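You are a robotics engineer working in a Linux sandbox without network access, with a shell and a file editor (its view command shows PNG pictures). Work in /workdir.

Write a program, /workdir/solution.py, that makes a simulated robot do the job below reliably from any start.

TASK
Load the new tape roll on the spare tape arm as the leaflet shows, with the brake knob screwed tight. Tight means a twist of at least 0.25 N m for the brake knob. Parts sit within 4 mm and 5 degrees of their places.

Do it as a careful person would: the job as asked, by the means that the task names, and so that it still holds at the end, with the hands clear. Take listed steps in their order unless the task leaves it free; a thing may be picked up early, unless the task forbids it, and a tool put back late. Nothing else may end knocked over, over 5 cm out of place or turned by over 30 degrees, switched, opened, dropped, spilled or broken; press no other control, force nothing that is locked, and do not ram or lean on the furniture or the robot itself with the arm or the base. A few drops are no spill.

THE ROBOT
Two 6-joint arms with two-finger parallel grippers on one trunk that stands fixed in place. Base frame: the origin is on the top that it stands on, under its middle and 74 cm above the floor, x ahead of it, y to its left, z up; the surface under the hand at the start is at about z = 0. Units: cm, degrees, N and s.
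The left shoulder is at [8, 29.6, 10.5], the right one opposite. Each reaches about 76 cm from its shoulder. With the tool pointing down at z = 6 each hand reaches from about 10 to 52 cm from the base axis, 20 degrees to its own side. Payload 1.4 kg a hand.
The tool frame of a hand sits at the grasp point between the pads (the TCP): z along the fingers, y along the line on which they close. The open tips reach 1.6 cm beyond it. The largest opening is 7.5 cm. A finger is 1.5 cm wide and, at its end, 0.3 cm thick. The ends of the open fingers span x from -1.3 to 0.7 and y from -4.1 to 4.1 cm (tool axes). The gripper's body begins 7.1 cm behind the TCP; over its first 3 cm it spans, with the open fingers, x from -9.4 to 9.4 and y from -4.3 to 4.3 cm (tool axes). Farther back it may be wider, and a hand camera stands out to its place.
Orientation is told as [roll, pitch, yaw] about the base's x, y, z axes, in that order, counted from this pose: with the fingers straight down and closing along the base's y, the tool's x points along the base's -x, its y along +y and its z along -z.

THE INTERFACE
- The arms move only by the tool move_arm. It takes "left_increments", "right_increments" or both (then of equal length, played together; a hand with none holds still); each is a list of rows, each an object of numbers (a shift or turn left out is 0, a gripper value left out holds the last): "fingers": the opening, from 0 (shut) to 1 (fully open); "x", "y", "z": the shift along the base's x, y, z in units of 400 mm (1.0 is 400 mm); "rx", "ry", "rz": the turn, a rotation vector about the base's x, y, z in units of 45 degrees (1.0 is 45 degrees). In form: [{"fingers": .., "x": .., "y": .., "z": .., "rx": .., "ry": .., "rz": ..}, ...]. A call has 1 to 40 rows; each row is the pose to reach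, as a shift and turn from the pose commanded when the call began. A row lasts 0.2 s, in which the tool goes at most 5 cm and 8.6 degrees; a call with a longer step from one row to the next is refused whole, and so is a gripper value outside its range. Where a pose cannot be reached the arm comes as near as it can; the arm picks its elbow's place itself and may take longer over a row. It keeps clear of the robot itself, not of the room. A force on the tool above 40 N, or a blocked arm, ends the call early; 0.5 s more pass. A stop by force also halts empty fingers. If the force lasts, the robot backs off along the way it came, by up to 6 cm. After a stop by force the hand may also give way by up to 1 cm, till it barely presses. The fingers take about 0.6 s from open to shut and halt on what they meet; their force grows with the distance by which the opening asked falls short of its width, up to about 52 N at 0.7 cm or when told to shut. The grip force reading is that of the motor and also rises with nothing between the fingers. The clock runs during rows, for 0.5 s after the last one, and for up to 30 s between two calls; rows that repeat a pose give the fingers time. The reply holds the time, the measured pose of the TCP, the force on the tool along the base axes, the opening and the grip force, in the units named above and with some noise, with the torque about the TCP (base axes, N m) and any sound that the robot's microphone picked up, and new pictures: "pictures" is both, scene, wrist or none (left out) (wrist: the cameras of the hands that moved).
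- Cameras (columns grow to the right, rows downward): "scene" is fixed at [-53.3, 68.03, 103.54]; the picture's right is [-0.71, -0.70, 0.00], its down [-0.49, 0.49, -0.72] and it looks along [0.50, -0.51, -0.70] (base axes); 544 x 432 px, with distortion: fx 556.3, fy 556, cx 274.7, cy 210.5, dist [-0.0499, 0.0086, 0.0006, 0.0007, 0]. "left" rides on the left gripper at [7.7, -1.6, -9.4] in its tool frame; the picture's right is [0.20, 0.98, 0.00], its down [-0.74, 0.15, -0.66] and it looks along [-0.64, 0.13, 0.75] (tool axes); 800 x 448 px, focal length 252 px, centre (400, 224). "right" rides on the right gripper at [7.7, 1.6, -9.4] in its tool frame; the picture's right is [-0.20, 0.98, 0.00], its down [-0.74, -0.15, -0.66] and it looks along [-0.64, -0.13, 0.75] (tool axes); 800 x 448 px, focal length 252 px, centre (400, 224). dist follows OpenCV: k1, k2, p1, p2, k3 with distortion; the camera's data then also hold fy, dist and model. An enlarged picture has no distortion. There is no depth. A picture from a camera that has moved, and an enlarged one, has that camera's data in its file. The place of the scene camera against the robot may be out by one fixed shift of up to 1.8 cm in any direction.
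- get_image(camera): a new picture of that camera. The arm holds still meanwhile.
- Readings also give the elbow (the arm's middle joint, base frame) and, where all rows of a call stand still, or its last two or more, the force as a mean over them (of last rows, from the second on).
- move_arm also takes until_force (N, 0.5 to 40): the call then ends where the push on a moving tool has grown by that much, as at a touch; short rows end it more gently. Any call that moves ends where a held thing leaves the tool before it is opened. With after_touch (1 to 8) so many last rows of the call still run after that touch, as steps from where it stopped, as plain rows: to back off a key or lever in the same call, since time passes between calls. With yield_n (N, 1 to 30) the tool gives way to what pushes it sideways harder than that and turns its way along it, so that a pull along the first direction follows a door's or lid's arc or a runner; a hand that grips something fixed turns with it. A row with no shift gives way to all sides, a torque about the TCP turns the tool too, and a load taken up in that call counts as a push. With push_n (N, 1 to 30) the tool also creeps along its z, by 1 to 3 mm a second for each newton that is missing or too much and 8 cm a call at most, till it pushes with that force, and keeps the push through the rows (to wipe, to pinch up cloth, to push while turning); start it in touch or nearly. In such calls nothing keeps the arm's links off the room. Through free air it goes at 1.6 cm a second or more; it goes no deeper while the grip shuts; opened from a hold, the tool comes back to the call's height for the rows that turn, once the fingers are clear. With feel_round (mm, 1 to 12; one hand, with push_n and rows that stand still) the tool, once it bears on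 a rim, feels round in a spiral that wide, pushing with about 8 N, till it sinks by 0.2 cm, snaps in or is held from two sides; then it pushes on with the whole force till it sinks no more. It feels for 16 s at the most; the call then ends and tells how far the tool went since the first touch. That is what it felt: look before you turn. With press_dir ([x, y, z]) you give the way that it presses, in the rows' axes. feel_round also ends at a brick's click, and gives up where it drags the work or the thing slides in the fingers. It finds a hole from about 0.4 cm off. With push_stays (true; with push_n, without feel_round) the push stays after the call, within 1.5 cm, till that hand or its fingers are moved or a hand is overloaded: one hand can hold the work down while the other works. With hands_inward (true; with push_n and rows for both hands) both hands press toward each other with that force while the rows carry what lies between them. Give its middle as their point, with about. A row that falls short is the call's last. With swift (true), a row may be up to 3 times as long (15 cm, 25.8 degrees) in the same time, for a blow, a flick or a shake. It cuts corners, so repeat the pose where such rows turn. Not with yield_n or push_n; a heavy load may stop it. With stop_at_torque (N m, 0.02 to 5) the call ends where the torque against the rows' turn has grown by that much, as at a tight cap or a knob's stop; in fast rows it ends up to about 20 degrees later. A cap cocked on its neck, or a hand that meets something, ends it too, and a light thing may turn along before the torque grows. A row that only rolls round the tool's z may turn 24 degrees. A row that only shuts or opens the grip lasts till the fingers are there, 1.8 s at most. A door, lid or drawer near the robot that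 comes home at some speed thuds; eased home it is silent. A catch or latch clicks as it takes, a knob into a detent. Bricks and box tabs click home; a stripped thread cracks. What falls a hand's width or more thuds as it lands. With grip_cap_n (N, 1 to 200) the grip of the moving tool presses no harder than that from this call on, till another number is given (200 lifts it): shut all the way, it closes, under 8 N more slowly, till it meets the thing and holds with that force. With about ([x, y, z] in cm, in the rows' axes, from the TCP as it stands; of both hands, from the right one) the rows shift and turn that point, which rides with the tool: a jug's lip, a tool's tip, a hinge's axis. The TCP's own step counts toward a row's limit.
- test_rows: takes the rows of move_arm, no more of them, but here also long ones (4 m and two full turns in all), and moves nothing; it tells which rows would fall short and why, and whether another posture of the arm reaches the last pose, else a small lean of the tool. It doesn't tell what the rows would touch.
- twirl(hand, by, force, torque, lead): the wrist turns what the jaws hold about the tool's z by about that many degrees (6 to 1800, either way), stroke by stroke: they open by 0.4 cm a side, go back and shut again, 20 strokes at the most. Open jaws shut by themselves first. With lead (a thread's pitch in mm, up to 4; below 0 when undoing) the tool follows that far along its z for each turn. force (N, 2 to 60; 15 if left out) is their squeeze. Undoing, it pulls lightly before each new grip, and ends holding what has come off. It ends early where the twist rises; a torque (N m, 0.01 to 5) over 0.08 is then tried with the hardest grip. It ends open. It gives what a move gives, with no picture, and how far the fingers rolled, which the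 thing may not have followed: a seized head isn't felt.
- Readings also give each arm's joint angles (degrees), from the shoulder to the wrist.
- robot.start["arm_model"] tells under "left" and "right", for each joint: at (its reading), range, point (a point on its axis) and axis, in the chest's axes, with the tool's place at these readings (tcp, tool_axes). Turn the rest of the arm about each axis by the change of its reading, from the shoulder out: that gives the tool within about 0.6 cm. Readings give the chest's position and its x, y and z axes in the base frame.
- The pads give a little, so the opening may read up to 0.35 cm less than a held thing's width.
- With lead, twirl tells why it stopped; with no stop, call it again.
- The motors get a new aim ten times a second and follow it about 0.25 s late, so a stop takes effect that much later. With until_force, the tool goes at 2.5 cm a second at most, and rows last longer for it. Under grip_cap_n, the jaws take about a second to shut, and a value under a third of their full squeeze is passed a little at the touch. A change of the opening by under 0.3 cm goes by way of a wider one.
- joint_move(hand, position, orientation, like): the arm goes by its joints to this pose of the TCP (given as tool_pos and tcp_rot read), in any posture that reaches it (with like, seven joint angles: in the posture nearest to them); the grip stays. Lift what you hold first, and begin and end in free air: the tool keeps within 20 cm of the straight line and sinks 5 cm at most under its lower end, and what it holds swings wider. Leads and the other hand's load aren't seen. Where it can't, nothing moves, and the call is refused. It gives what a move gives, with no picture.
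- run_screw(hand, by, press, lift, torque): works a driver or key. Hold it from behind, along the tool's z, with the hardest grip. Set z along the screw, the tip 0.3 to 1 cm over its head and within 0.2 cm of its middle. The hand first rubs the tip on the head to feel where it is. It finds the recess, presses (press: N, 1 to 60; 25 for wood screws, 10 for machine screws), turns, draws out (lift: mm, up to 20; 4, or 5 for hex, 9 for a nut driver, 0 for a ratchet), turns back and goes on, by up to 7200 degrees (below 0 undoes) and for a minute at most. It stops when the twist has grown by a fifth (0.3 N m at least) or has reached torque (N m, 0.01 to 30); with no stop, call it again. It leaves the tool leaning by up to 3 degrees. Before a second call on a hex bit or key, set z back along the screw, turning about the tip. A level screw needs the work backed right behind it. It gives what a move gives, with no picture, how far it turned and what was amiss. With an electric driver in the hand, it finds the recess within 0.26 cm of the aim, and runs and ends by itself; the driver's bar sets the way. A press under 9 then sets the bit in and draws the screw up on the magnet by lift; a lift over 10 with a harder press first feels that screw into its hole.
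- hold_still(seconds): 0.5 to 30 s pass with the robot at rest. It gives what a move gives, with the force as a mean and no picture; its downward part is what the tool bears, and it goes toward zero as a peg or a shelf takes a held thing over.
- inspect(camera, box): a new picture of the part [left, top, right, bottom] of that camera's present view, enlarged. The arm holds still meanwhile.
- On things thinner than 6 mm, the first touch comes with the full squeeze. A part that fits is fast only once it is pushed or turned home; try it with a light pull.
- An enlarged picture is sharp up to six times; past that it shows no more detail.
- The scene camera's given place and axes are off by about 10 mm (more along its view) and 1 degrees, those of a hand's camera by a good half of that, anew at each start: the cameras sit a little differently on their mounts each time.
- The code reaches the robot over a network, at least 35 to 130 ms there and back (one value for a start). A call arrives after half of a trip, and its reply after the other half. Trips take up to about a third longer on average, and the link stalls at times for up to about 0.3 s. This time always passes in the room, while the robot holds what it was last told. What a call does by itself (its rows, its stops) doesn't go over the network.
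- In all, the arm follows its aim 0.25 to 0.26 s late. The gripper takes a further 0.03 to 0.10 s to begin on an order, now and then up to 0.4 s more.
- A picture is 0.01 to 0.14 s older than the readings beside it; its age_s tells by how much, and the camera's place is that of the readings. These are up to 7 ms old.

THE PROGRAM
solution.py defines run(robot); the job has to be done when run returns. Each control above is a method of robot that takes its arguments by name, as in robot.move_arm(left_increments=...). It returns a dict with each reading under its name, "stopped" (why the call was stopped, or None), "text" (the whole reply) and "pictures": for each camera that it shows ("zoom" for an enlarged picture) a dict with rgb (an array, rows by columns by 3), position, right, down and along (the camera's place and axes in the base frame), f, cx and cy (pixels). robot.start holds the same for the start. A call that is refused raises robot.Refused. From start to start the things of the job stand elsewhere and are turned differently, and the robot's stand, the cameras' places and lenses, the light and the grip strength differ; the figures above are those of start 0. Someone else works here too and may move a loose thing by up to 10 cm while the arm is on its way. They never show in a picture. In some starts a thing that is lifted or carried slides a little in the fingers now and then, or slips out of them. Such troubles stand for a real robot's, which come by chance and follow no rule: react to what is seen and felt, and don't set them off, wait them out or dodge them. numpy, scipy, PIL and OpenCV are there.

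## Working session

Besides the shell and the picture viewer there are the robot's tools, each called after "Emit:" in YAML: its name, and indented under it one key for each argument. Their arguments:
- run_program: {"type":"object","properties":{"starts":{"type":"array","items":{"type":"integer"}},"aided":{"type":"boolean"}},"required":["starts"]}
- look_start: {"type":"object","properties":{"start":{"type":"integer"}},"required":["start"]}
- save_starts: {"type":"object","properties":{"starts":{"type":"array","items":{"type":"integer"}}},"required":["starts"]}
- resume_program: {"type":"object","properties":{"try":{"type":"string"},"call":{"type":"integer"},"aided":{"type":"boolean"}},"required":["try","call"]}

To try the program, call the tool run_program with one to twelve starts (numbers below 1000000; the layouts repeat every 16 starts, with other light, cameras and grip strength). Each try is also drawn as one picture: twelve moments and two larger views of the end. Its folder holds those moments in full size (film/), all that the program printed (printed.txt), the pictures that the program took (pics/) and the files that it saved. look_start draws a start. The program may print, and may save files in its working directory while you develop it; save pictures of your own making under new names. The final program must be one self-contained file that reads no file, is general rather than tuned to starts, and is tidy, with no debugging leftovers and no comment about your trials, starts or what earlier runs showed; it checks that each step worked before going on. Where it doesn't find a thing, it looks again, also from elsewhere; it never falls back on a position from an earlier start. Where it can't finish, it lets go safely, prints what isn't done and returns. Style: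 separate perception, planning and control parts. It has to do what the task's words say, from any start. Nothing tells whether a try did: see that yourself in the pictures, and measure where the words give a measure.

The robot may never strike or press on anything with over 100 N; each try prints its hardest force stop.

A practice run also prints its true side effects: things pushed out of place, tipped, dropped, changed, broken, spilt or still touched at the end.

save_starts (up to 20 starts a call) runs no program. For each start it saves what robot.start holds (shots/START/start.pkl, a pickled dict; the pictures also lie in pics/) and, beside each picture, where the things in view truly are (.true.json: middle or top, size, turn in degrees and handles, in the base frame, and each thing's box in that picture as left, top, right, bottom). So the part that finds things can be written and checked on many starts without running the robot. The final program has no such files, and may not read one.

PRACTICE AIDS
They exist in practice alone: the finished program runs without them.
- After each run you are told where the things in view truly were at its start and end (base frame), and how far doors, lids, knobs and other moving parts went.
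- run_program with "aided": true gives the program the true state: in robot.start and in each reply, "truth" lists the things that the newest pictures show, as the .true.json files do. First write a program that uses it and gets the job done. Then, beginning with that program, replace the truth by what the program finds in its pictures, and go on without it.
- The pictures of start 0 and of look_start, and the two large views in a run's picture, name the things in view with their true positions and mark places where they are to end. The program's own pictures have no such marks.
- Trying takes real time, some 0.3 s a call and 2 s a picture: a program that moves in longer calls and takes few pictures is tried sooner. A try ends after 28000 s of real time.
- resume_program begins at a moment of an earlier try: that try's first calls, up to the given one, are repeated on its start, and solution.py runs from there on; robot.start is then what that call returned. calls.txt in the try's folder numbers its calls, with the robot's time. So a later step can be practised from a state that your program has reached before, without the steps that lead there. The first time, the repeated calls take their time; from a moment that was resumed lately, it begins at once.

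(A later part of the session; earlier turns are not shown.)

```bash
cd /workdir && ls && ls src dev runs | head -100 && wc -l src/*.py
```

```text
build.py
dev
mont.py
pics
runs
shots
solution.py
src
start0
tmp
dev:
__pycache__
ba.py
base.py
bench.py
core.py
devlog.py
dims.py
drops.py
dropset.py
edit.py
errfit.py
errfit2.py
errmodel.py
exp1_body.py
exp2_body.py
fal.py
fing.py
fing2.py
measure.py
measure2.py
raw.py
refit.py
replay.py
resume.py
resume0.py
settip.sh
st.py
t_cal.py
t_det.py
t_fallen.py
t_fing.py
t_plan.py
tip.py
vcat.py
viz.py

runs:
003_start7
004_start12
004_start14
004_start15
004_start3
004_start4
004_start5
004_start7
004_start9
005_start15
005_start4
006_start4
007_start4
008_start4
009_start6
010_start6
011_start6
012_start6
013_start0
013_start1
013_start2
013_start3
014_start10
014_start11
014_start12
014_start13
014_start14
014_start15
014_start4
014_start5
014_start6
014_start7
014_start8
014_start9
015_start16
015_start17
015_start18
015_start19
015_start21
015_start22
015_start23
015_start25
015_start26
015_start28
015_start30
015_start31
016_start32
016_start33
017_start22
018_start22
019_start4
019_start6
020_start4
020_start6
020_start7
021_start4
021_start6

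src:
a_geometry.py
b_models.py
c_perception.py
   251 src/a_geometry.py
   139 src/b_models.py
   667 src/c_perception.py
   423 src/d_planning.py
   162 src/e_control.py
   130 src/f_looking.py
   273 src/g_handling.py
   150 src/h_job.py
  2195 total
```

```bash
cd /workdir && cat src/a_geometry.py src/b_models.py
```

```text
"""Load a tape roll on the spare tape arm: hub, roll, keeper disc, then the brake knob, tight.

Lengths are in cm, joint angles in radians, poses are 4 x 4 matrices, and a twist is
(shift, rotation vector).  The file has five parts: geometry, models, perception, planning
and control, followed by the job that ties them together.
"""
from collections import Counter
from contextlib import contextmanager
from copy import deepcopy
from dataclasses import dataclass, field, replace
from functools import cached_property
from itertools import dropwhile, product

import cv2
import numpy as np
from scipy.ndimage import maximum_filter
from scipy.optimize import minimize
from scipy.sparse.csgraph import shortest_path
from scipy.spatial import ConvexHull
from scipy.spatial.transform import Rotation

HANDS = ("left", "right")
DEG = np.pi / 180


class Setback(Exception):
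    """A step did not work out; the job may look again and repeat it."""


# ======================================================================================
# Geometry
# ======================================================================================

def frame(position=(0, 0, 0), axes=None):
    pose = np.eye(4)
    pose[:3, 3] = position
    if axes is not None:
        pose[:3, :3] = axes
    return pose


def turned(vector):
    return Rotation.from_rotvec(vector).as_matrix()


def turn_of(axes):
    return Rotation.from_matrix(axes).as_rotvec()


def nudge(twist):
    return frame(twist[:3], turned(twist[3:]))


def twist_of(pose):
    return np.r_[pose[:3, 3], turn_of(pose[:3, :3])]


def shift(x=0.0, y=0.0, z=0.0):
    return frame((x, y, z))


def spin(angle):
    return frame(axes=turned((0, 0, angle)))


def inverse(pose):
    return np.linalg.inv(pose)


def carry(pose, points):
    """Points given in `pose`, told in its parent frame."""
    return np.asarray(points) @ np.swapaxes(pose[..., :3, :3], -1, -2) + pose[..., None, :3, 3]


def skew(v):
    return np.array([[0, -v[2], v[1]], [v[2], 0, -v[0]], [-v[1], v[0], 0]])


def adjoint(pose):
    """Maps a twist given in `pose` to the same motion told in its parent frame."""
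    axes = pose[:3, :3]
    return np.block([[axes, skew(pose[:3, 3]) @ axes], [np.zeros((3, 3)), axes]])


def length(v):
    return np.linalg.norm(v, axis=-1)


def unit(v):
    return v / np.maximum(length(v), 1e-12)[..., None]


def lean(pose):
    """The angle between a pose's z axis and its parent's."""
    return np.arccos(np.clip(pose[2, 2], -1, 1))


def heading(pose):
    return np.arctan2(pose[1, 0] - pose[0, 1], pose[0, 0] + pose[1, 1])


def unspun(pose, reference):
    """A pose without the turn about its own z axis that it has against `reference`."""
    return pose @ spin(-heading(inverse(reference) @ pose))


def wrap(angle, period=2 * np.pi):
    return (angle + period / 2) % period - period / 2


def between(start, end, count):
    """`count` poses on the straight way from `start` (left out) to `end`."""
    swing = turn_of(end[:3, :3] @ start[:3, :3].T)
    return np.array([frame(start[:3, 3] + s * (end - start)[:3, 3], turned(s * swing) @ start[:3, :3])
                     for s in np.arange(1, count + 1) / count])


def ring(radius, z, count, start=0.0, end=2 * np.pi):
    a = start + (end - start) * (np.arange(count) + 0.5) / count
    return np.c_[radius * np.cos(a), radius * np.sin(a), np.full(count, z)]


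class Tube:
    """An upright cylinder about the z axis, solid or with a bore."""

    def __init__(self, radius, bottom, top, colour=None, bore=0.0, bevel=0.0):
        self.radius, self.bottom, self.top, self.bore = radius, bottom, top, bore
        self.colour, self.bevel = colour, bevel

    def hit(self, eye, rays):
        """How far along each ray the solid begins (infinite for a miss)."""
        def crossing(radius):
            a = rays[:, 0] ** 2 + rays[:, 1] ** 2 + 1e-12
            b = rays[:, 0] * eye[..., 0] + rays[:, 1] * eye[..., 1]
            square = b * b - a * (eye[..., 0] ** 2 + eye[..., 1] ** 2 - radius ** 2)
            root = np.sqrt(np.maximum(square, 0))
            return (-b - root) / a, (-b + root) / a

        ends = (np.array([[self.bottom], [self.top]]) - eye[..., 2]) / (rays[:, 2] + 1e-12)
        near, far = crossing(self.radius)
        near, far = np.maximum(near, ends.min(0)), np.minimum(far, ends.max(0))
        if self.bore:
            enter, leave = crossing(self.bore)
            near = np.where((enter < near) & (near < leave), leave, near)
        return np.where((near < far) & (near > 0), near, np.inf)

    def distance(self, points):
        r, z = length(points[..., :2]), points[..., 2]
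        out = np.maximum(np.maximum(r - self.radius, self.bore - r), 0)
        return np.hypot(out, np.maximum(np.maximum(self.bottom - z, z - self.top), 0))

    def edges(self, eye, spacing):
        """Points and tangents on every line that can be part of the outline."""
        points, tangents = [], []
        for radius, z in product(filter(None, (self.radius, self.bore)), (self.bottom, self.top)):
            rim = ring(radius, z, max(16, int(2 * np.pi * radius / spacing)))
            points.append(rim)
            tangents.append(np.cross((0, 0, 1 / radius), rim))
        count = int((self.top - self.bottom) / spacing)
        if count and length(eye[:2]) > self.radius:
            heights = self.bottom + (self.top - self.bottom) * (np.arange(count) + 0.5) / count
            for side in (1, -1):
                a = np.arctan2(eye[1], eye[0]) + side * np.arccos(self.radius / length(eye[:2]))
                points.append(np.outer(heights, (0, 0, 1)) + self.radius * np.array([np.cos(a), np.sin(a), 0]))
                tangents.append(np.tile((0.0, 0.0, 1.0), (count, 1)))
        return np.vstack(points), np.vstack(tangents)


class Hull:
    """The convex hull of some corner points."""

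    def __init__(self, corners, colour=None, bevel=0.0):
        self.colour, self.bevel = colour, bevel
        corners = np.array(corners, float)
        hull = ConvexHull(corners)
        self.planes = np.unique(hull.equations.round(7), axis=0)
        self.lines = np.array([
            corners[np.intersect1d(hull.simplices[a], hull.simplices[b])]
            for a, beside in enumerate(hull.neighbors) for b in beside
            if a < b and hull.equations[a, :3] @ hull.equations[b, :3] < 0.9995])

    def hit(self, eye, rays):
        slope = self.planes[:, :3] @ rays.T + 1e-12
        reach = -(self.planes[:, :3] @ np.atleast_2d(eye).T + self.planes[:, 3:]) / slope
        near = np.where(slope < 0, reach, -np.inf).max(0)
        far = np.where(slope > 0, reach, np.inf).min(0)
        return np.where((near < far) & (near > 0), near, np.inf)

    def distance(self, points):
        return np.maximum((points @ self.planes[:, :3].T + self.planes[:, 3]).max(-1), 0)

    def edges(self, eye, spacing):
        spans = self.lines[:, 1] - self.lines[:, 0]
        counts = np.ceil(length(spans) / spacing).astype(int)
        which = np.repeat(np.arange(len(counts)), counts)
        share = np.concatenate([(np.arange(n) + 0.5) / n for n in counts])
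        return self.lines[which, 0] + share[:, None] * spans[which], unit(spans)[which]


def box(xs, ys, zs, colour=None, bevel=0.0):
    return Hull(list(product(xs, ys, zs)), colour, bevel)


def prism(outline, bottom, top, colour, bevel=0.0):
    return Hull([(x, y, z) for x, y, *_ in outline for z in (bottom, top)], colour, bevel)


class Chain:
    """The kinematics of one arm as its motors see it.  Works on stacks of postures too."""

    def __init__(self, start, hand):
        model, moving = start["arm_model"][hand], [0, 1, 3, 4, 5, 6]
        chest = frame(start["chest position"], Rotation.from_matrix(np.array(start["chest axes"]).T).as_matrix())
        self.moving = moving
        self.zero = np.radians(model["at"])[moving]
        self.limits = np.radians(model["range"])[moving]
        self.points = carry(chest, np.array(model["point"])[moving])
        self.axes = unit(np.array(model["axis"])[moving] @ chest[:3, :3].T)
        self.tool = chest @ frame(model["tcp"], Rotation.from_matrix(np.array(model["tool_axes"]).T).as_matrix())
        self.screws = np.zeros((6, 4, 4))
        for screw, point, axis in zip(self.screws, self.points, self.axes):
            screw[:3, :3], screw[:3, 3] = skew(axis), np.cross(point, axis)

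    def forward(self, q):
        """The tool's pose, and a point on each joint's axis and its direction."""
        angle = (np.asarray(q) - self.zero)[..., None, None]
        links = np.eye(4) + np.sin(angle) * self.screws + (1 - np.cos(angle)) * (self.screws @ self.screws)
        for k in range(1, 6):
            links[..., k, :, :] = links[..., k - 1, :, :] @ links[..., k, :, :]
        points = np.einsum("...kij,kj->...ki", links[..., :3, :3], self.points) + links[..., :3, 3]
        return links[..., 5, :, :] @ self.tool, points, np.einsum("...kij,kj->...ki", links[..., :3, :3], self.axes)

    def solve(self, poses, seed):
        """Joint angles near `seed` for tool poses, and how far they stay inside the joint limits."""
        q = np.broadcast_to(seed, poses.shape[:-2] + (6,)).copy()
        lever = 15.0
        for _ in range(50):
            tool, points, axes = self.forward(q)
            swing = poses[..., :3, :3] @ np.swapaxes(tool[..., :3, :3], -1, -2)
            error = np.concatenate([(poses - tool)[..., :3, 3],
                                    lever * turn_of(swing.reshape(-1, 3, 3)).reshape(q.shape[:-1] + (3,))], -1)
            if np.abs(error).max() < 1e-3:
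                break
            rates = np.concatenate([np.cross(axes, tool[..., None, :3, 3] - points), lever * axes], -1)
            step = np.linalg.solve(rates @ np.swapaxes(rates, -1, -2) + 0.3 * np.eye(6), rates @ error[..., None])[..., 0]
            q += step / np.maximum(1, np.abs(step).max(-1, keepdims=True) / 0.4)
            q[..., 2] = np.maximum(q[..., 2], 20 * DEG)
        margin = np.minimum(q - self.limits[:, 0], self.limits[:, 1] - q).min(-1)
        return q, np.where(np.abs(error).max(-1) < 0.02, margin, -np.inf)


# ======================================================================================
# Models: the things of the job and the robot's own body
# ======================================================================================

TABLE = (150, 138, 115)
BLACK, RED, ORANGE, CREAM, CARD = (30, 29, 26), (140, 25, 22), (200, 125, 20), (175, 155, 100), (125, 120, 110)
BROWN, SLATE, PLATE, STEEL, BRASS = (105, 55, 35), (72, 77, 72), (135, 133, 120), (140, 132, 115), (150, 115, 50)
FINGER_GREY = (55, 50, 45)

WASHER_TOP, SHOULDER, SPINDLE_TIP = 3.1, 9.6, 12.2
THREAD_START, THREAD_PITCH = 11.05, 0.125     # where the loose knob comes to rest; its way per turn


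@dataclass
class Hold:
    """Where the fingertips go on a part, for a range of tilts of the tool against the part's axis."""
    tilts: tuple            # degrees; 0 is from the top, 180 from the underside
    height: float           # of a point on the axis
    beyond: float = 0.0     # past that point, along the fingers
    offset: float = 0.0     # from the axis, along the closing line
    play: float = 2.6       # by how much the open fingers are wider than the part


@dataclass
class Thing:
    """A thing stands on its frame's xy plane; its z axis is the one the spindle runs along."""
    title: str
    solids: list
    radius: float               # of the whole thing
    height: float
    period: float               # the turn after which it looks the same (0: it is round)
    patch: tuple                # its mark from above: hue, height, ring of that hue, ring free of it
    holds: tuple = ()
    grip_width: float = 0.0
    seat: float = 0.0           # the height at which it ends up on the tape arm
    capture: float = 0.0        # the height of its underside when it first meets what guides it
    aim: float = 0.13           # how far off the spindle's axis it may be at that height
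    least_match: float = 0.55   # the share of its outline that must show for it to count as seen
    shadow: float = -1.0        # below this height its outline is lost in its own shadow

    @cached_property
    def size(self):
        """The radius of a ball that encloses it."""
        return np.hypot(self.radius, self.height / 2)

    @cached_property
    def skeleton(self):
        """Points along all its edges."""
        return np.vstack([solid.edges(np.zeros(3), 0.7)[0] for solid in self.solids])

    def middle(self, pose):
        return (pose @ shift(z=self.height / 2))[:3, 3]

    def span(self, pose):
        """The heights of its lowest and highest points at a pose."""
        heights = carry(pose, self.skeleton)[:, 2]
        return heights.min(), heights.max()


def hub_solids():
    rib = [(r, y, z) for r, z in ((1.0, 0.3), (3.73, 0.3), (3.73, 3.85), (3.33, 4.85), (1.0, 4.85)) for y in (-0.29, 0.29)]
    return [Tube(4.78, 0, 0.3, BLACK), Tube(1.29, 0.3, 6.57, BLACK, bore=0.62, bevel=0.1),
            *(Hull(carry(spin(k * 120 * DEG), rib), BLACK) for k in range(3))]


def roll_solids():
    return [Tube(8.1, 0.06, 4.74, CREAM, bore=4.15), Tube(4.15, 0.04, 4.76, CARD, bore=3.82),
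            *(Tube(8.03, z, z + 0.06, ORANGE, bore=4.15, bevel=0.05) for z in (0, 4.74))]


def disc_solids():
    return [Tube(5.2, 0, 0.4, RED, bore=1.4, bevel=0.06), Tube(2.1, 0.4, 2.0, RED, bore=1.4, bevel=0.06)]


def knob_solids():
    a = np.radians([-18, -10, -3.5, 3.5, 10, 18])
    lobe = np.vstack([(2.14 + 0.28 * np.cos(6 * a))[:, None] * np.c_[np.cos(a), np.sin(a), 0 * a], (1, 0, 0)])
    return [Tube(1.9, 0, 0.85, BLACK, bevel=0.12), Tube(1.88, 0.85, 2.35, BLACK, bore=0.68, bevel=0.15),
            Tube(0.68, 0.85, 2.35, BRASS),
            *(prism(carry(spin(k * 60 * DEG), lobe), 0.82, 2.38, BLACK, 0.35) for k in range(6))]


def tape_arm_solids():
    bar = [*(ring(2.12, 0, 14, 90 * DEG, 270 * DEG) - (0.35, 0, 0)), (19.3, 2.1), (19.3, -2.1), (20, 1.4), (20, -1.4)]
    return [box((-2.9, 7.15), (-2.9, 2.9), (0, 2), SLATE, 0.2), box((7.15, 16.9), (-5.4, 5.4), (0, 2), SLATE, 0.2),
            prism(bar, 2, 2.75, SLATE), prism(bar, 2.75, 2.8, PLATE), Tube(2.0, 2.8, WASHER_TOP, BROWN, bevel=0.04),
            Tube(0.6, WASHER_TOP, SHOULDER, STEEL, bevel=0.1), Tube(0.4, SHOULDER, SPINDLE_TIP, STEEL, bevel=0.25)]


THINGS = {
    "arm": Thing("tape arm", tape_arm_solids(), 20.0, SPINDLE_TIP, 360 * DEG,
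                 ("brown", WASHER_TOP, (0.8, 1.7), (2.6, 3.6)), least_match=0.5, shadow=0.4),
    "hub": Thing("hub", hub_solids(), 4.8, 6.6, 120 * DEG, ("black", 0.3, (0.0, 4.4), (5.6, 7.0)),
                 (Hold((-45, 45), 5.15), Hold((-110, 85), 5.7, beyond=0.7)),
                 grip_width=2.55, seat=WASHER_TOP, capture=SPINDLE_TIP),
    "roll": Thing("tape roll", roll_solids(), 8.1, 4.8, 0.0, ("orange", 4.8, (4.6, 7.5), (9.0, 10.5)),
                  (Hold((-45, 45), 2.0, offset=5.95),),
                  grip_width=4.4, seat=WASHER_TOP + 0.4, capture=WASHER_TOP + 4.8, aim=0.25),
    "disc": Thing("keeper disc", disc_solids(), 5.2, 2.0, 0.0, ("red", 0.4, (2.0, 4.7), (5.9, 7.2)),
                  (Hold((-60, 45), 0.75), Hold((135, 160), 0.2, beyond=0.7, offset=3.15, play=1.8)),
                  grip_width=4.1, seat=WASHER_TOP + 5.2, capture=WASHER_TOP + 6.6),
    "knob": Thing("brake knob", knob_solids(), 2.4, 2.35, 60 * DEG, ("black", 2.35, (1.05, 1.7), (3.2, 4.4)),
                  (Hold((-45, 45), 0.7), Hold((-125, 125), 1.6, beyond=1.2), Hold((-180, 180), 1.15, beyond=0.6)),
                  grip_width=4.55, seat=WASHER_TOP + 7.2, capture=SPINDLE_TIP, aim=0.1),
}
ORDER = ("hub", "roll", "disc", "knob")
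REST = {name: THINGS[name].seat for name in ORDER} | {"knob": THREAD_START}     # where a part stops by its own weight

FULL_GAP, FINGERTIP = 7.5, 1.6
# Sections of a finger along the tool's z: z, near edge, far edge, pad face, back.
FINGER = np.array([(1.6, 0.54, -0.53, 0.0, 0.29), (0.3, 0.56, -1.93, 0.06, 0.5), (-1.14, 0.59, -3.13, 0.125, 0.73),
                   (-3.2, 0.62, -4.9, 0.22, 1.555), (-4.99, 0.65, -6.33, 0.3, 2.27), (-6.1, 0.65, -8.5, 0.35, 2.3)])
FINGERS = {side: [Hull([(x, side * y, z) for z, near, far, pad, back in FINGER[k:k + 2]
                        for x, y in ((near, pad), (near, back), (far, pad), (far, pad + 0.25))], FINGER_GREY)
                  for k in range(len(FINGER) - 1)] for side in (1, -1)}
PALM = box((-9.4, 1.0), (-6.6, 6.6), (-10.5, -5.8))
HAND_SHADE = Hull([*product((1.2, -1), (-4.6, 4.6), (2.2,)), *product((1.5, -9.4), (-7, 7), (-5, -10.5))])
# Balls (x, y, z, radius) that fill a finger, and the rest of the hand, in the tool's frame.
FINGER_BALLS = np.array([(0, 0.15, 1.2, 0.45), (0, 0.25, 0.3, 0.6), (-1.1, 0.25, 0.3, 0.6), (-0.2, 0.4, -1.1, 0.8),
                         (-2.1, 0.3, -1.1, 0.8), (-0.5, 0.8, -2.9, 1.15), (-3.3, 0.5, -2.9, 1.1), (-0.7, 1.2, -4.9, 1.45),
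                         (-3.5, 1.1, -5, 1.4), (-6.6, 1.1, -5.8, 1.5)])
HAND_BALLS = np.array([*((x, y, -8.3, 2.2) for x, y in product((-1, -4.4, -7.8), (-2.9, 0, 2.9))),
                       (-4.4, 0, -12.5, 3.4), (-4.4, 0, -17, 3.4), (2.5, 0, -13.5, 1.8), (8.3, 0, -10.2, 3.3)])
MAST_BALLS = np.array([(-2, 0, 2, 5.5), (-2, 0, 8, 4.5), *((-2 - 0.3 * k, 0, 8 + k, 4) for k in range(5, 50, 5))])

# Balls along the links: from one joint toward another, the share of that way, the radius.
LINKS = [(0, 0, 0, 5.0), (0, 1, 1, 5.0), *((1, 2, s, 3.8) for s in (0.25, 0.5, 0.75)), (1, 2, 1, 5.0),
         *((2, 3, s, 4.2) for s in (0.25, 0.5, 0.75)), (2, 3, 1, 4.5), (3, 4, 1, 4.3), (4, 5, 1, 3.8)]
BULKY_BALLS = len(LINKS) + len(HAND_BALLS)      # those of the fingers come after them


def robot_balls(tool, joints, gap):
    """Balls that fill an arm, from its foot to its fingers, for poses of its tool and joints."""
    own = np.vstack([HAND_BALLS, *((FINGER_BALLS + (0, gap / 2, 0, 0)) * (1, side, 1, 1) for side in (1, -1))])
    centres = np.stack([joints[..., a, :] * (1 - s) + joints[..., b, :] * s for a, b, s, _ in LINKS], -2)
    return (np.concatenate([centres, carry(tool, own[:, :3])], -2),
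            np.r_[[radius for *_, radius in LINKS], own[:, 3]])
```

```bash
cd /workdir && sed -n 1,340p src/c_perception.py
```

```text
# ======================================================================================
# Perception: one filter holds the arms' calibration and the places of all things
# ======================================================================================

ON_TABLE = np.r_[1, 1, 0.01, 0.1 * DEG, 0.1 * DEG, 3 * DEG]     # doubt about a thing that stands on the table
ANY_WAY = np.r_[1, 1, 1, 6 * DEG, 6 * DEG, 6 * DEG]             # about one that lies anyhow
SLIDE = np.r_[0.25, 0.03, 0.25, 0.3 * DEG, 3 * DEG, 0.3 * DEG]  # how a held part can slide between the pads


class World:
    """An extended Kalman filter over poses.

    Per arm it holds where the arm stands, the offsets of its joints, the play in them and how
    its camera sits.  Per thing it holds a pose relative to what carries it: the table (None),
    a hand or the tape arm.  The table top is the plane z = 0.
    """

    def __init__(self, start):
        self.chain = {hand: Chain(start, hand) for hand in HANDS}
        self.q, self.gap, self.value, self.parent = {}, {}, {}, {}
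        keys = [*product(HANDS, ("stand", "offset", "play", "mount")), *THINGS]
        self.slot = {key: slice(6 * k, 6 * k + 6) for k, key in enumerate(keys)}
        self.covariance = np.zeros((6 * len(keys),) * 2)
        self.read(start)
        for hand in HANDS:
            picture = start["pictures"][hand]
            axes = Rotation.from_matrix(np.array([picture[k] for k in ("right", "down", "along")]).T).as_matrix()
            self.value[hand, "mount"] = inverse(motor_pose(start, hand)) @ frame(picture["position"], axes)
            self.value[hand, "stand"] = np.eye(4)
            self.value[hand, "offset"], self.value[hand, "play"] = np.zeros(6), np.zeros(6)
        self.doubt_calibration(1.0)

    def forget(self, key, spread):
        rows = self.slot[key]
        self.covariance[rows], self.covariance[:, rows] = 0, 0
        self.loosen(key, spread)

    def loosen(self, key, spread, about=np.eye(4)):
        """Add doubt to a pose, along and round the axes of the frame `about` within it."""
        root = adjoint(about) * spread
        self.covariance[self.slot[key], self.slot[key]] += root @ root.T

    def doubt_calibration(self, share):
        for hand in HANDS:
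            self.forget((hand, "stand"), share * np.r_[1.5, 1.5, 1.5, 0.7 * DEG, 0.7 * DEG, 0])
            self.forget((hand, "offset"), share * np.radians([1.2, 1, 1, 3, 2, 2]))
            self.forget((hand, "mount"), share * np.r_[[0.45] * 3, [0.7 * DEG] * 3])
            self.forget((hand, "play"), np.full(6, 0.12 * DEG))

    def read(self, reply):
        """Take in the arms' readings; the play in a joint is new once the joint has moved."""
        for hand, chain in self.chain.items():
            q = chain.solve(motor_pose(reply, hand), np.radians(reply[hand + "_joint angles"])[chain.moving])[0]
            if hand in self.q:
                moved = np.abs(q - self.q[hand]).max()
                kept = np.exp(-moved / (20 * DEG)) * (0.9 if moved > 0.05 * DEG else 1)
                rows = self.slot[hand, "play"]
                self.value[hand, "play"] *= kept
                self.covariance[rows] *= kept
                self.covariance[:, rows] *= kept
                play = 0.25 if self.parent.get("roll") == hand else 0.12
                self.loosen((hand, "play"), np.full(6, play * DEG * np.sqrt(1 - kept ** 2)))
                self.loosen((hand, "offset"), np.full(6, 0.02 * DEG * (1 - kept)))
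            self.q[hand], self.gap[hand] = q, reply[hand + "_finger_gap"]

    def put(self, name, parent, pose, spread):
        """Start afresh with a thing at `pose` relative to `parent`."""
        self.parent[name], self.value[name] = parent, pose
        self.forget(name, np.multiply(spread, (1, 1, 1, 1, 1, THINGS[name].period > 0)))

    def turn(self, name, angle):
        """Turn the belief about a thing round its own axis."""
        rows, back = self.slot[name], adjoint(spin(-angle))
        self.value[name] = self.value[name] @ spin(angle)
        self.covariance[rows] = back @ self.covariance[rows]
        self.covariance[:, rows] = self.covariance[:, rows] @ back.T

    def save(self):
        return deepcopy((self.value, self.parent, self.covariance))

    def restore(self, saved):
        self.value, self.parent, self.covariance = saved

    def lose(self, name):
        self.parent.pop(name, None)

    def on(self, parent):
        return [name for name, carrier in self.parent.items() if carrier == parent and name != "arm"]

    def stands(self, name):
        """Whether a thing stands upright on the table."""
        return self.parent.get(name, name) is None and lean(self.value[name]) < 2 * DEG and self.value[name][2, 3] < 0.3

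    def hand_over(self, name, parent, spread):
        self.put(name, parent, inverse(self.pose(parent)) @ self.pose(name), spread)

    def hold_to(self, name, pose, spread):
        """Update with the knowledge that a thing has about `pose`, whatever its turn."""
        miss = inverse(self.value[name]) @ pose @ spin(heading(self.value[name]))
        information = np.diag(np.r_[np.square(spread) ** -1.0, 0])
        self.absorb(name, self.parent[name], information, information @ twist_of(miss), np.zeros((6, 6)))

    @contextmanager
    def supposing(self, **places):
        """For planning: as if some things had another (parent, pose)."""
        parents, values = dict(self.parent), dict(self.value)
        for name, (parent, pose) in places.items():
            self.parent[name], self.value[name] = parent, pose
        try:
            yield
        finally:
            self.parent, self.value = parents, values

    def joint_error(self, hand):
        return self.value[hand, "offset"] + self.value[hand, "play"]

    def arm(self, hand, q=None):
        """The true tool pose and joint places of an arm whose motors read `q`."""
        tool, joints, _ = self.chain[hand].forward((self.q[hand] if q is None else q) + self.joint_error(hand))
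        return self.value[hand, "stand"] @ tool, carry(self.value[hand, "stand"], joints)

    def posture(self, hand, poses, seed):
        """What the motors must read for the tool to be truly at `poses`, and the margin to their limits."""
        chain, error = self.chain[hand], self.joint_error(hand)
        q, margin = chain.solve(inverse(self.value[hand, "stand"]) @ poses, seed + error)
        inside = np.minimum(q - error - chain.limits[:, 0], chain.limits[:, 1] - q + error).min(-1)
        return q - error, np.where(np.isfinite(margin), inside, margin)

    def balls(self, hand, q=None, gap=None):
        return robot_balls(*self.arm(hand, q), self.gap[hand] if gap is None else gap)

    def pose(self, key):
        """The pose of a hand, of a thing or of a camera (hand, "mount")."""
        if key is None:
            return np.eye(4)
        if key in HANDS:
            return self.arm(key)[0]
        return self.pose(self.parent[key] if key in THINGS else key[0]) @ self.value[key]

    def rates(self, key):
        """How that pose moves, as a twist in the base frame, with each value of the filter."""
        if key in THINGS or isinstance(key, tuple):
            rates = self.rates(self.parent[key] if key in THINGS else key[0])
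            rates[:, self.slot[key]] = adjoint(self.pose(key))
            return rates
        rates = np.zeros((6, len(self.covariance)))
        if key is not None:
            _, points, axes = self.chain[key].forward(self.q[key] + self.joint_error(key))
            stand = adjoint(self.value[key, "stand"])
            rates[:, self.slot[key, "stand"]] = stand
            rates[:, self.slot[key, "offset"]] = rates[:, self.slot[key, "play"]] = \
                stand @ np.c_[np.cross(points, axes), axes].T
        return rates

    def relative_rates(self, key, other):
        """How `key` moves against `other`, as a twist in its own frame."""
        return adjoint(inverse(self.pose(key))) @ (self.rates(key) - self.rates(other))

    def uncertainty(self, key, other):
        rates = self.relative_rates(key, other)
        return rates @ self.covariance @ rates.T

    def absorb(self, key, other, information, pull, noise):
        """Update with a measured twist of `key` against `other`, given in information form."""
        rates = self.relative_rates(key, other)
        cross = self.covariance @ rates.T
        gain = cross @ inverse(np.eye(6) + information @ (rates @ cross + noise))
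        self.covariance -= gain @ information @ cross.T
        self.covariance = (self.covariance + self.covariance.T) / 2
        step = gain @ pull
        for name, value in self.value.items():
            change = step[self.slot[name]]
            self.value[name] = value + change if value.ndim == 1 else value @ nudge(change)


def motor_pose(reply, hand):
    axes = Rotation.from_euler("xyz", reply[hand + "_tcp_rot"], degrees=True).as_matrix() @ np.diag([-1.0, 1, -1])
    return frame(reply[hand + "_tool_pos"], axes)


class View:
    """A picture of a hand's camera, with the arms' postures when it was taken."""

    def __init__(self, hand, picture, reply, tint=1.0):
        self.hand, self.reply, self.camera = hand, reply, (hand, "mount")
        self.focal, self.centre = picture["f"], np.array([picture["cx"], picture["cy"]])
        self.rgb = picture["rgb"].astype(np.float32) * np.float32(tint)
        self.size = np.array(self.rgb.shape[1::-1])
        self.slopes = {}

    def project(self, points):
        return self.centre + self.focal * points[..., :2] / np.maximum(points[..., 2:], 0.1)

    def rays(self, pixels):
        return np.c_[(pixels - self.centre) / self.focal, np.ones(len(pixels))]

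    def grid(self, step):
        return np.stack(np.meshgrid(*(np.arange(0, n, step) for n in self.size)), -1)

    def inside(self, pixels, border=3):
        return ((pixels > border) & (pixels < self.size - border)).all(-1)

    def flow(self, pose, points):
        """The pixels of a thing's points, and how they move with a twist of the thing."""
        seen = carry(pose, points)
        lens = np.zeros((len(points), 2, 3))
        lens[:, 0, 0] = lens[:, 1, 1] = 1
        lens[:, :, 2] = -seen[:, :2] / seen[:, 2:]
        lens = lens @ pose[:3, :3] * (self.focal / seen[:, 2, None, None])
        return self.project(seen), np.concatenate([lens, np.cross(points[:, None], lens)], 2)

    def slope(self, blur):
        """The colour gradient, scaled so that it gives the height of a step."""
        if blur not in self.slopes:
            soft = cv2.GaussianBlur(self.rgb, (0, 0), blur) * (np.hypot(blur, 1) * 2.5 / 8)
            self.slopes[blur] = np.dstack([cv2.Sobel(soft, -1, 1, 0), cv2.Sobel(soft, -1, 0, 1)])
        return self.slopes[blur]


def finger_solids(gap):
    return [(shift(y=side * gap / 2), solid) for side in (1, -1) for solid in FINGERS[side]]


def body_solids(world, key):
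    """(pose in the body, solid) for a thing, or for the fingers of a hand."""
    return finger_solids(world.gap[key]) if key in HANDS else [(np.eye(4), solid) for solid in THINGS[key].solids]


def trace(world, view, pixels, moved=None):
    """What the camera should see at each pixel: the solid (None: table), whether that is sure, and its depth.

    `moved` gives a body and the pose relative to the camera that it is to be tried at.
    """
    camera = inverse(world.pose(view.camera))
    rays = view.rays(pixels)
    depth, seen = np.full(len(rays), np.inf), np.full(len(rays), None)
    for key in (*world.parent, view.hand):
        pose = moved[1] if moved and moved[0] == key else camera @ world.pose(key)
        for place, solid in body_solids(world, key) + [(np.eye(4), PALM)] * (key == view.hand):
            local = inverse(pose @ place)
            reach = solid.hit(local[:3, 3], rays @ local[:3, :3].T)
            seen[reach < depth] = solid
            depth = np.minimum(depth, reach)
    sure = seen != PALM
    own_links = (column[:10] for column in world.balls(view.hand))
    for centres, radii in (world.balls(other_hand(view.hand)), own_links, (MAST_BALLS[:, :3], MAST_BALLS[:, 3])):
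        centres = carry(camera, centres)
        along = unit(rays) @ centres.T
        sure &= ~(((centres ** 2).sum(1) - along ** 2 < (radii + 0.15) ** 2) & (along > 0)
                  & (along - radii < (depth * length(rays))[:, None] + 0.5)).any(1)
    return seen, sure, depth


def other_hand(hand):
    return HANDS[1 - HANDS.index(hand)]


SHADE = 0.85


class Outline:
    """The edges of a body that a view should show, if the body has `pose` against the camera."""

    def __init__(self, world, view, key, pose):
        eye = inverse(pose)[:3, 3]
        size = 4.0 if key in HANDS else min(THINGS[key].radius, 6.0)
        found = []
        for place, solid in body_solids(world, key):
            local = pose @ place
            points, tangents = solid.edges(eye - place[:3, 3], max(size / 14, 2 * length(eye) / view.focal))
            seen = carry(local, points)
            pixels = view.project(seen)
            normals = unit(view.project(carry(local, points + 0.01 * tangents)) - pixels)[:, ::-1] * (1, -1)
            step = normals * (0.004 * view.focal / seen[:, 2:])
            plus, minus = (np.isfinite(solid.hit(eye - place[:3, 3], view.rays(pixels + s) @ local[:3, :3]))
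                           for s in (step, -step))
            keep = (plus != minus) & (seen[:, 2] > 3) & view.inside(pixels, 6)
            inward = np.where(plus, 1, -1)[:, None]
            into = inward * unit(np.cross(tangents, points + place[:3, 3] - eye))
            points = points + into * solid.bevel * (np.abs(into[:, 2]) + length(into[:, :2]) - 1)[:, None]
            found.append((carry(place, points)[keep], pixels[keep], (inward * normals)[keep], np.full(keep.sum(), solid)))
        points, pixels, normals, owners = (np.concatenate(column) for column in zip(*found))
        solids, sure, _ = trace(world, view, np.vstack([pixels + 1.5 * normals, pixels - 1.5 * normals]), (key, pose))
        inner, outer = np.array([getattr(solid, "colour", None) or TABLE for solid in solids], float).reshape(2, -1, 3)
        contrast, shading = inner - outer, unit(inner + outer)
        keep = (solids[:len(points)] == owners) & sure.reshape(2, -1).all(0) & (length(contrast) > 55)
        if key in THINGS:
            keep &= points[:, 2] > THINGS[key].shadow
        self.points, self.normals, self.owners = points[keep], normals[keep], owners[keep]
        # Where the hue tells the two sides apart, a mere change of brightness counts for little.
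        weights = (contrast - SHADE * shading * (contrast * shading).sum(1, keepdims=True))[keep]
        self.weights = weights / (weights * contrast[keep]).sum(1, keepdims=True)

    def __len__(self):
        return len(self.points)


def search_outline(view, outline, pose, prior):
    """The twist, within the prior, that lays the outline best on the picture's edges."""
    some = np.linspace(0, len(outline) - 1, min(len(outline), 110)).astype(int)
    pixels, flow = view.flow(pose, outline.points[some])
    normals, weights = outline.normals[some], outline.weights[some]
    across, along = ((n[:, :, None] * weights[:, None, :]).reshape(-1, 6).astype(np.float32)
                     for n in (normals, normals[:, ::-1] * (1, -1)))
    root = np.linalg.cholesky(prior + 1e-10 * np.eye(6))
    _, effect, mix = np.linalg.svd((flow @ root).reshape(-1, 6) / np.sqrt(len(some)), full_matrices=False)
    basis = root @ mix.T
    flow = (flow @ basis).reshape(-1, 6)
    random = np.random.default_rng(0)
    tries = random.normal(size=(int(np.clip(60 * effect[0], 200, 2000)), 6)) * 1.4
    tries[0] = 0
    for blur in [b for b in (9, 6, 6, 4, 4) if b < effect[0] / 2.5] + [2.5, 2.5, 1.5, 1.5]:
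        at = pixels + (tries @ flow.T).reshape(len(tries), -1, 2)
        whole = np.clip(at, 0, view.size - 1).astype(int)
        slope = view.slope(blur)[whole[..., 1], whole[..., 0]]
        match = np.einsum("tpc,pc->tp", slope, across) - np.abs(np.einsum("tpc,pc->tp", slope, along))
        score = (np.clip(match, -0.1, 0.6) * view.inside(at, 0)).mean(1) * 120 - (tries ** 2).sum(1) / 2
        best = tries[np.argsort(-score)[:12]]
        spread = np.minimum(0.6, 0.8 * blur / np.maximum(effect, 1e-6))
        tries = np.vstack([best, np.repeat(best, 25, 0) + random.normal(size=(300, 6)) * spread])
    return basis @ best[0]


def find_edges(view, outline, pixels, reach):
    """For each point of the outline: how far along its normal the edge is, and how strong.

    Sheen and shadow change colours, so any sharp edge counts; one of the expected colours counts more.
    """
    steps = np.arange(-reach - 0.5, reach + 0.75, 0.5)
    at = pixels[:, None] + outline.normals[:, None] * steps[:, None] - 0.5
    slope = cv2.remap(view.slope(0.8), *at.astype(np.float32).transpose(2, 0, 1), cv2.INTER_LINEAR)
    across, along = (np.einsum("psac,pa->psc", slope.reshape(*at.shape, 3), direction)
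                     for direction in (outline.normals, outline.normals[:, ::-1] * (1, -1)))
    expected = np.einsum("psc,pc->ps", across, outline.weights)
    plain = 0.5 * np.tanh(np.maximum(length(across) - 2 * length(along), 0) / 20)
    profile = np.maximum(expected, plain * (expected > -0.2))
    before, here, after = profile[:, :-2], profile[:, 1:-1], profile[:, 2:]
    peaks = np.clip(here, 0, 0.9) * ((here >= before) & (here > after))
    best = (peaks * np.exp(-0.5 * (steps[1:-1] / reach) ** 2)).argmax(1)
    before, here, after, strength = (x[np.arange(len(best)), best] for x in (before, here, after, peaks))
```

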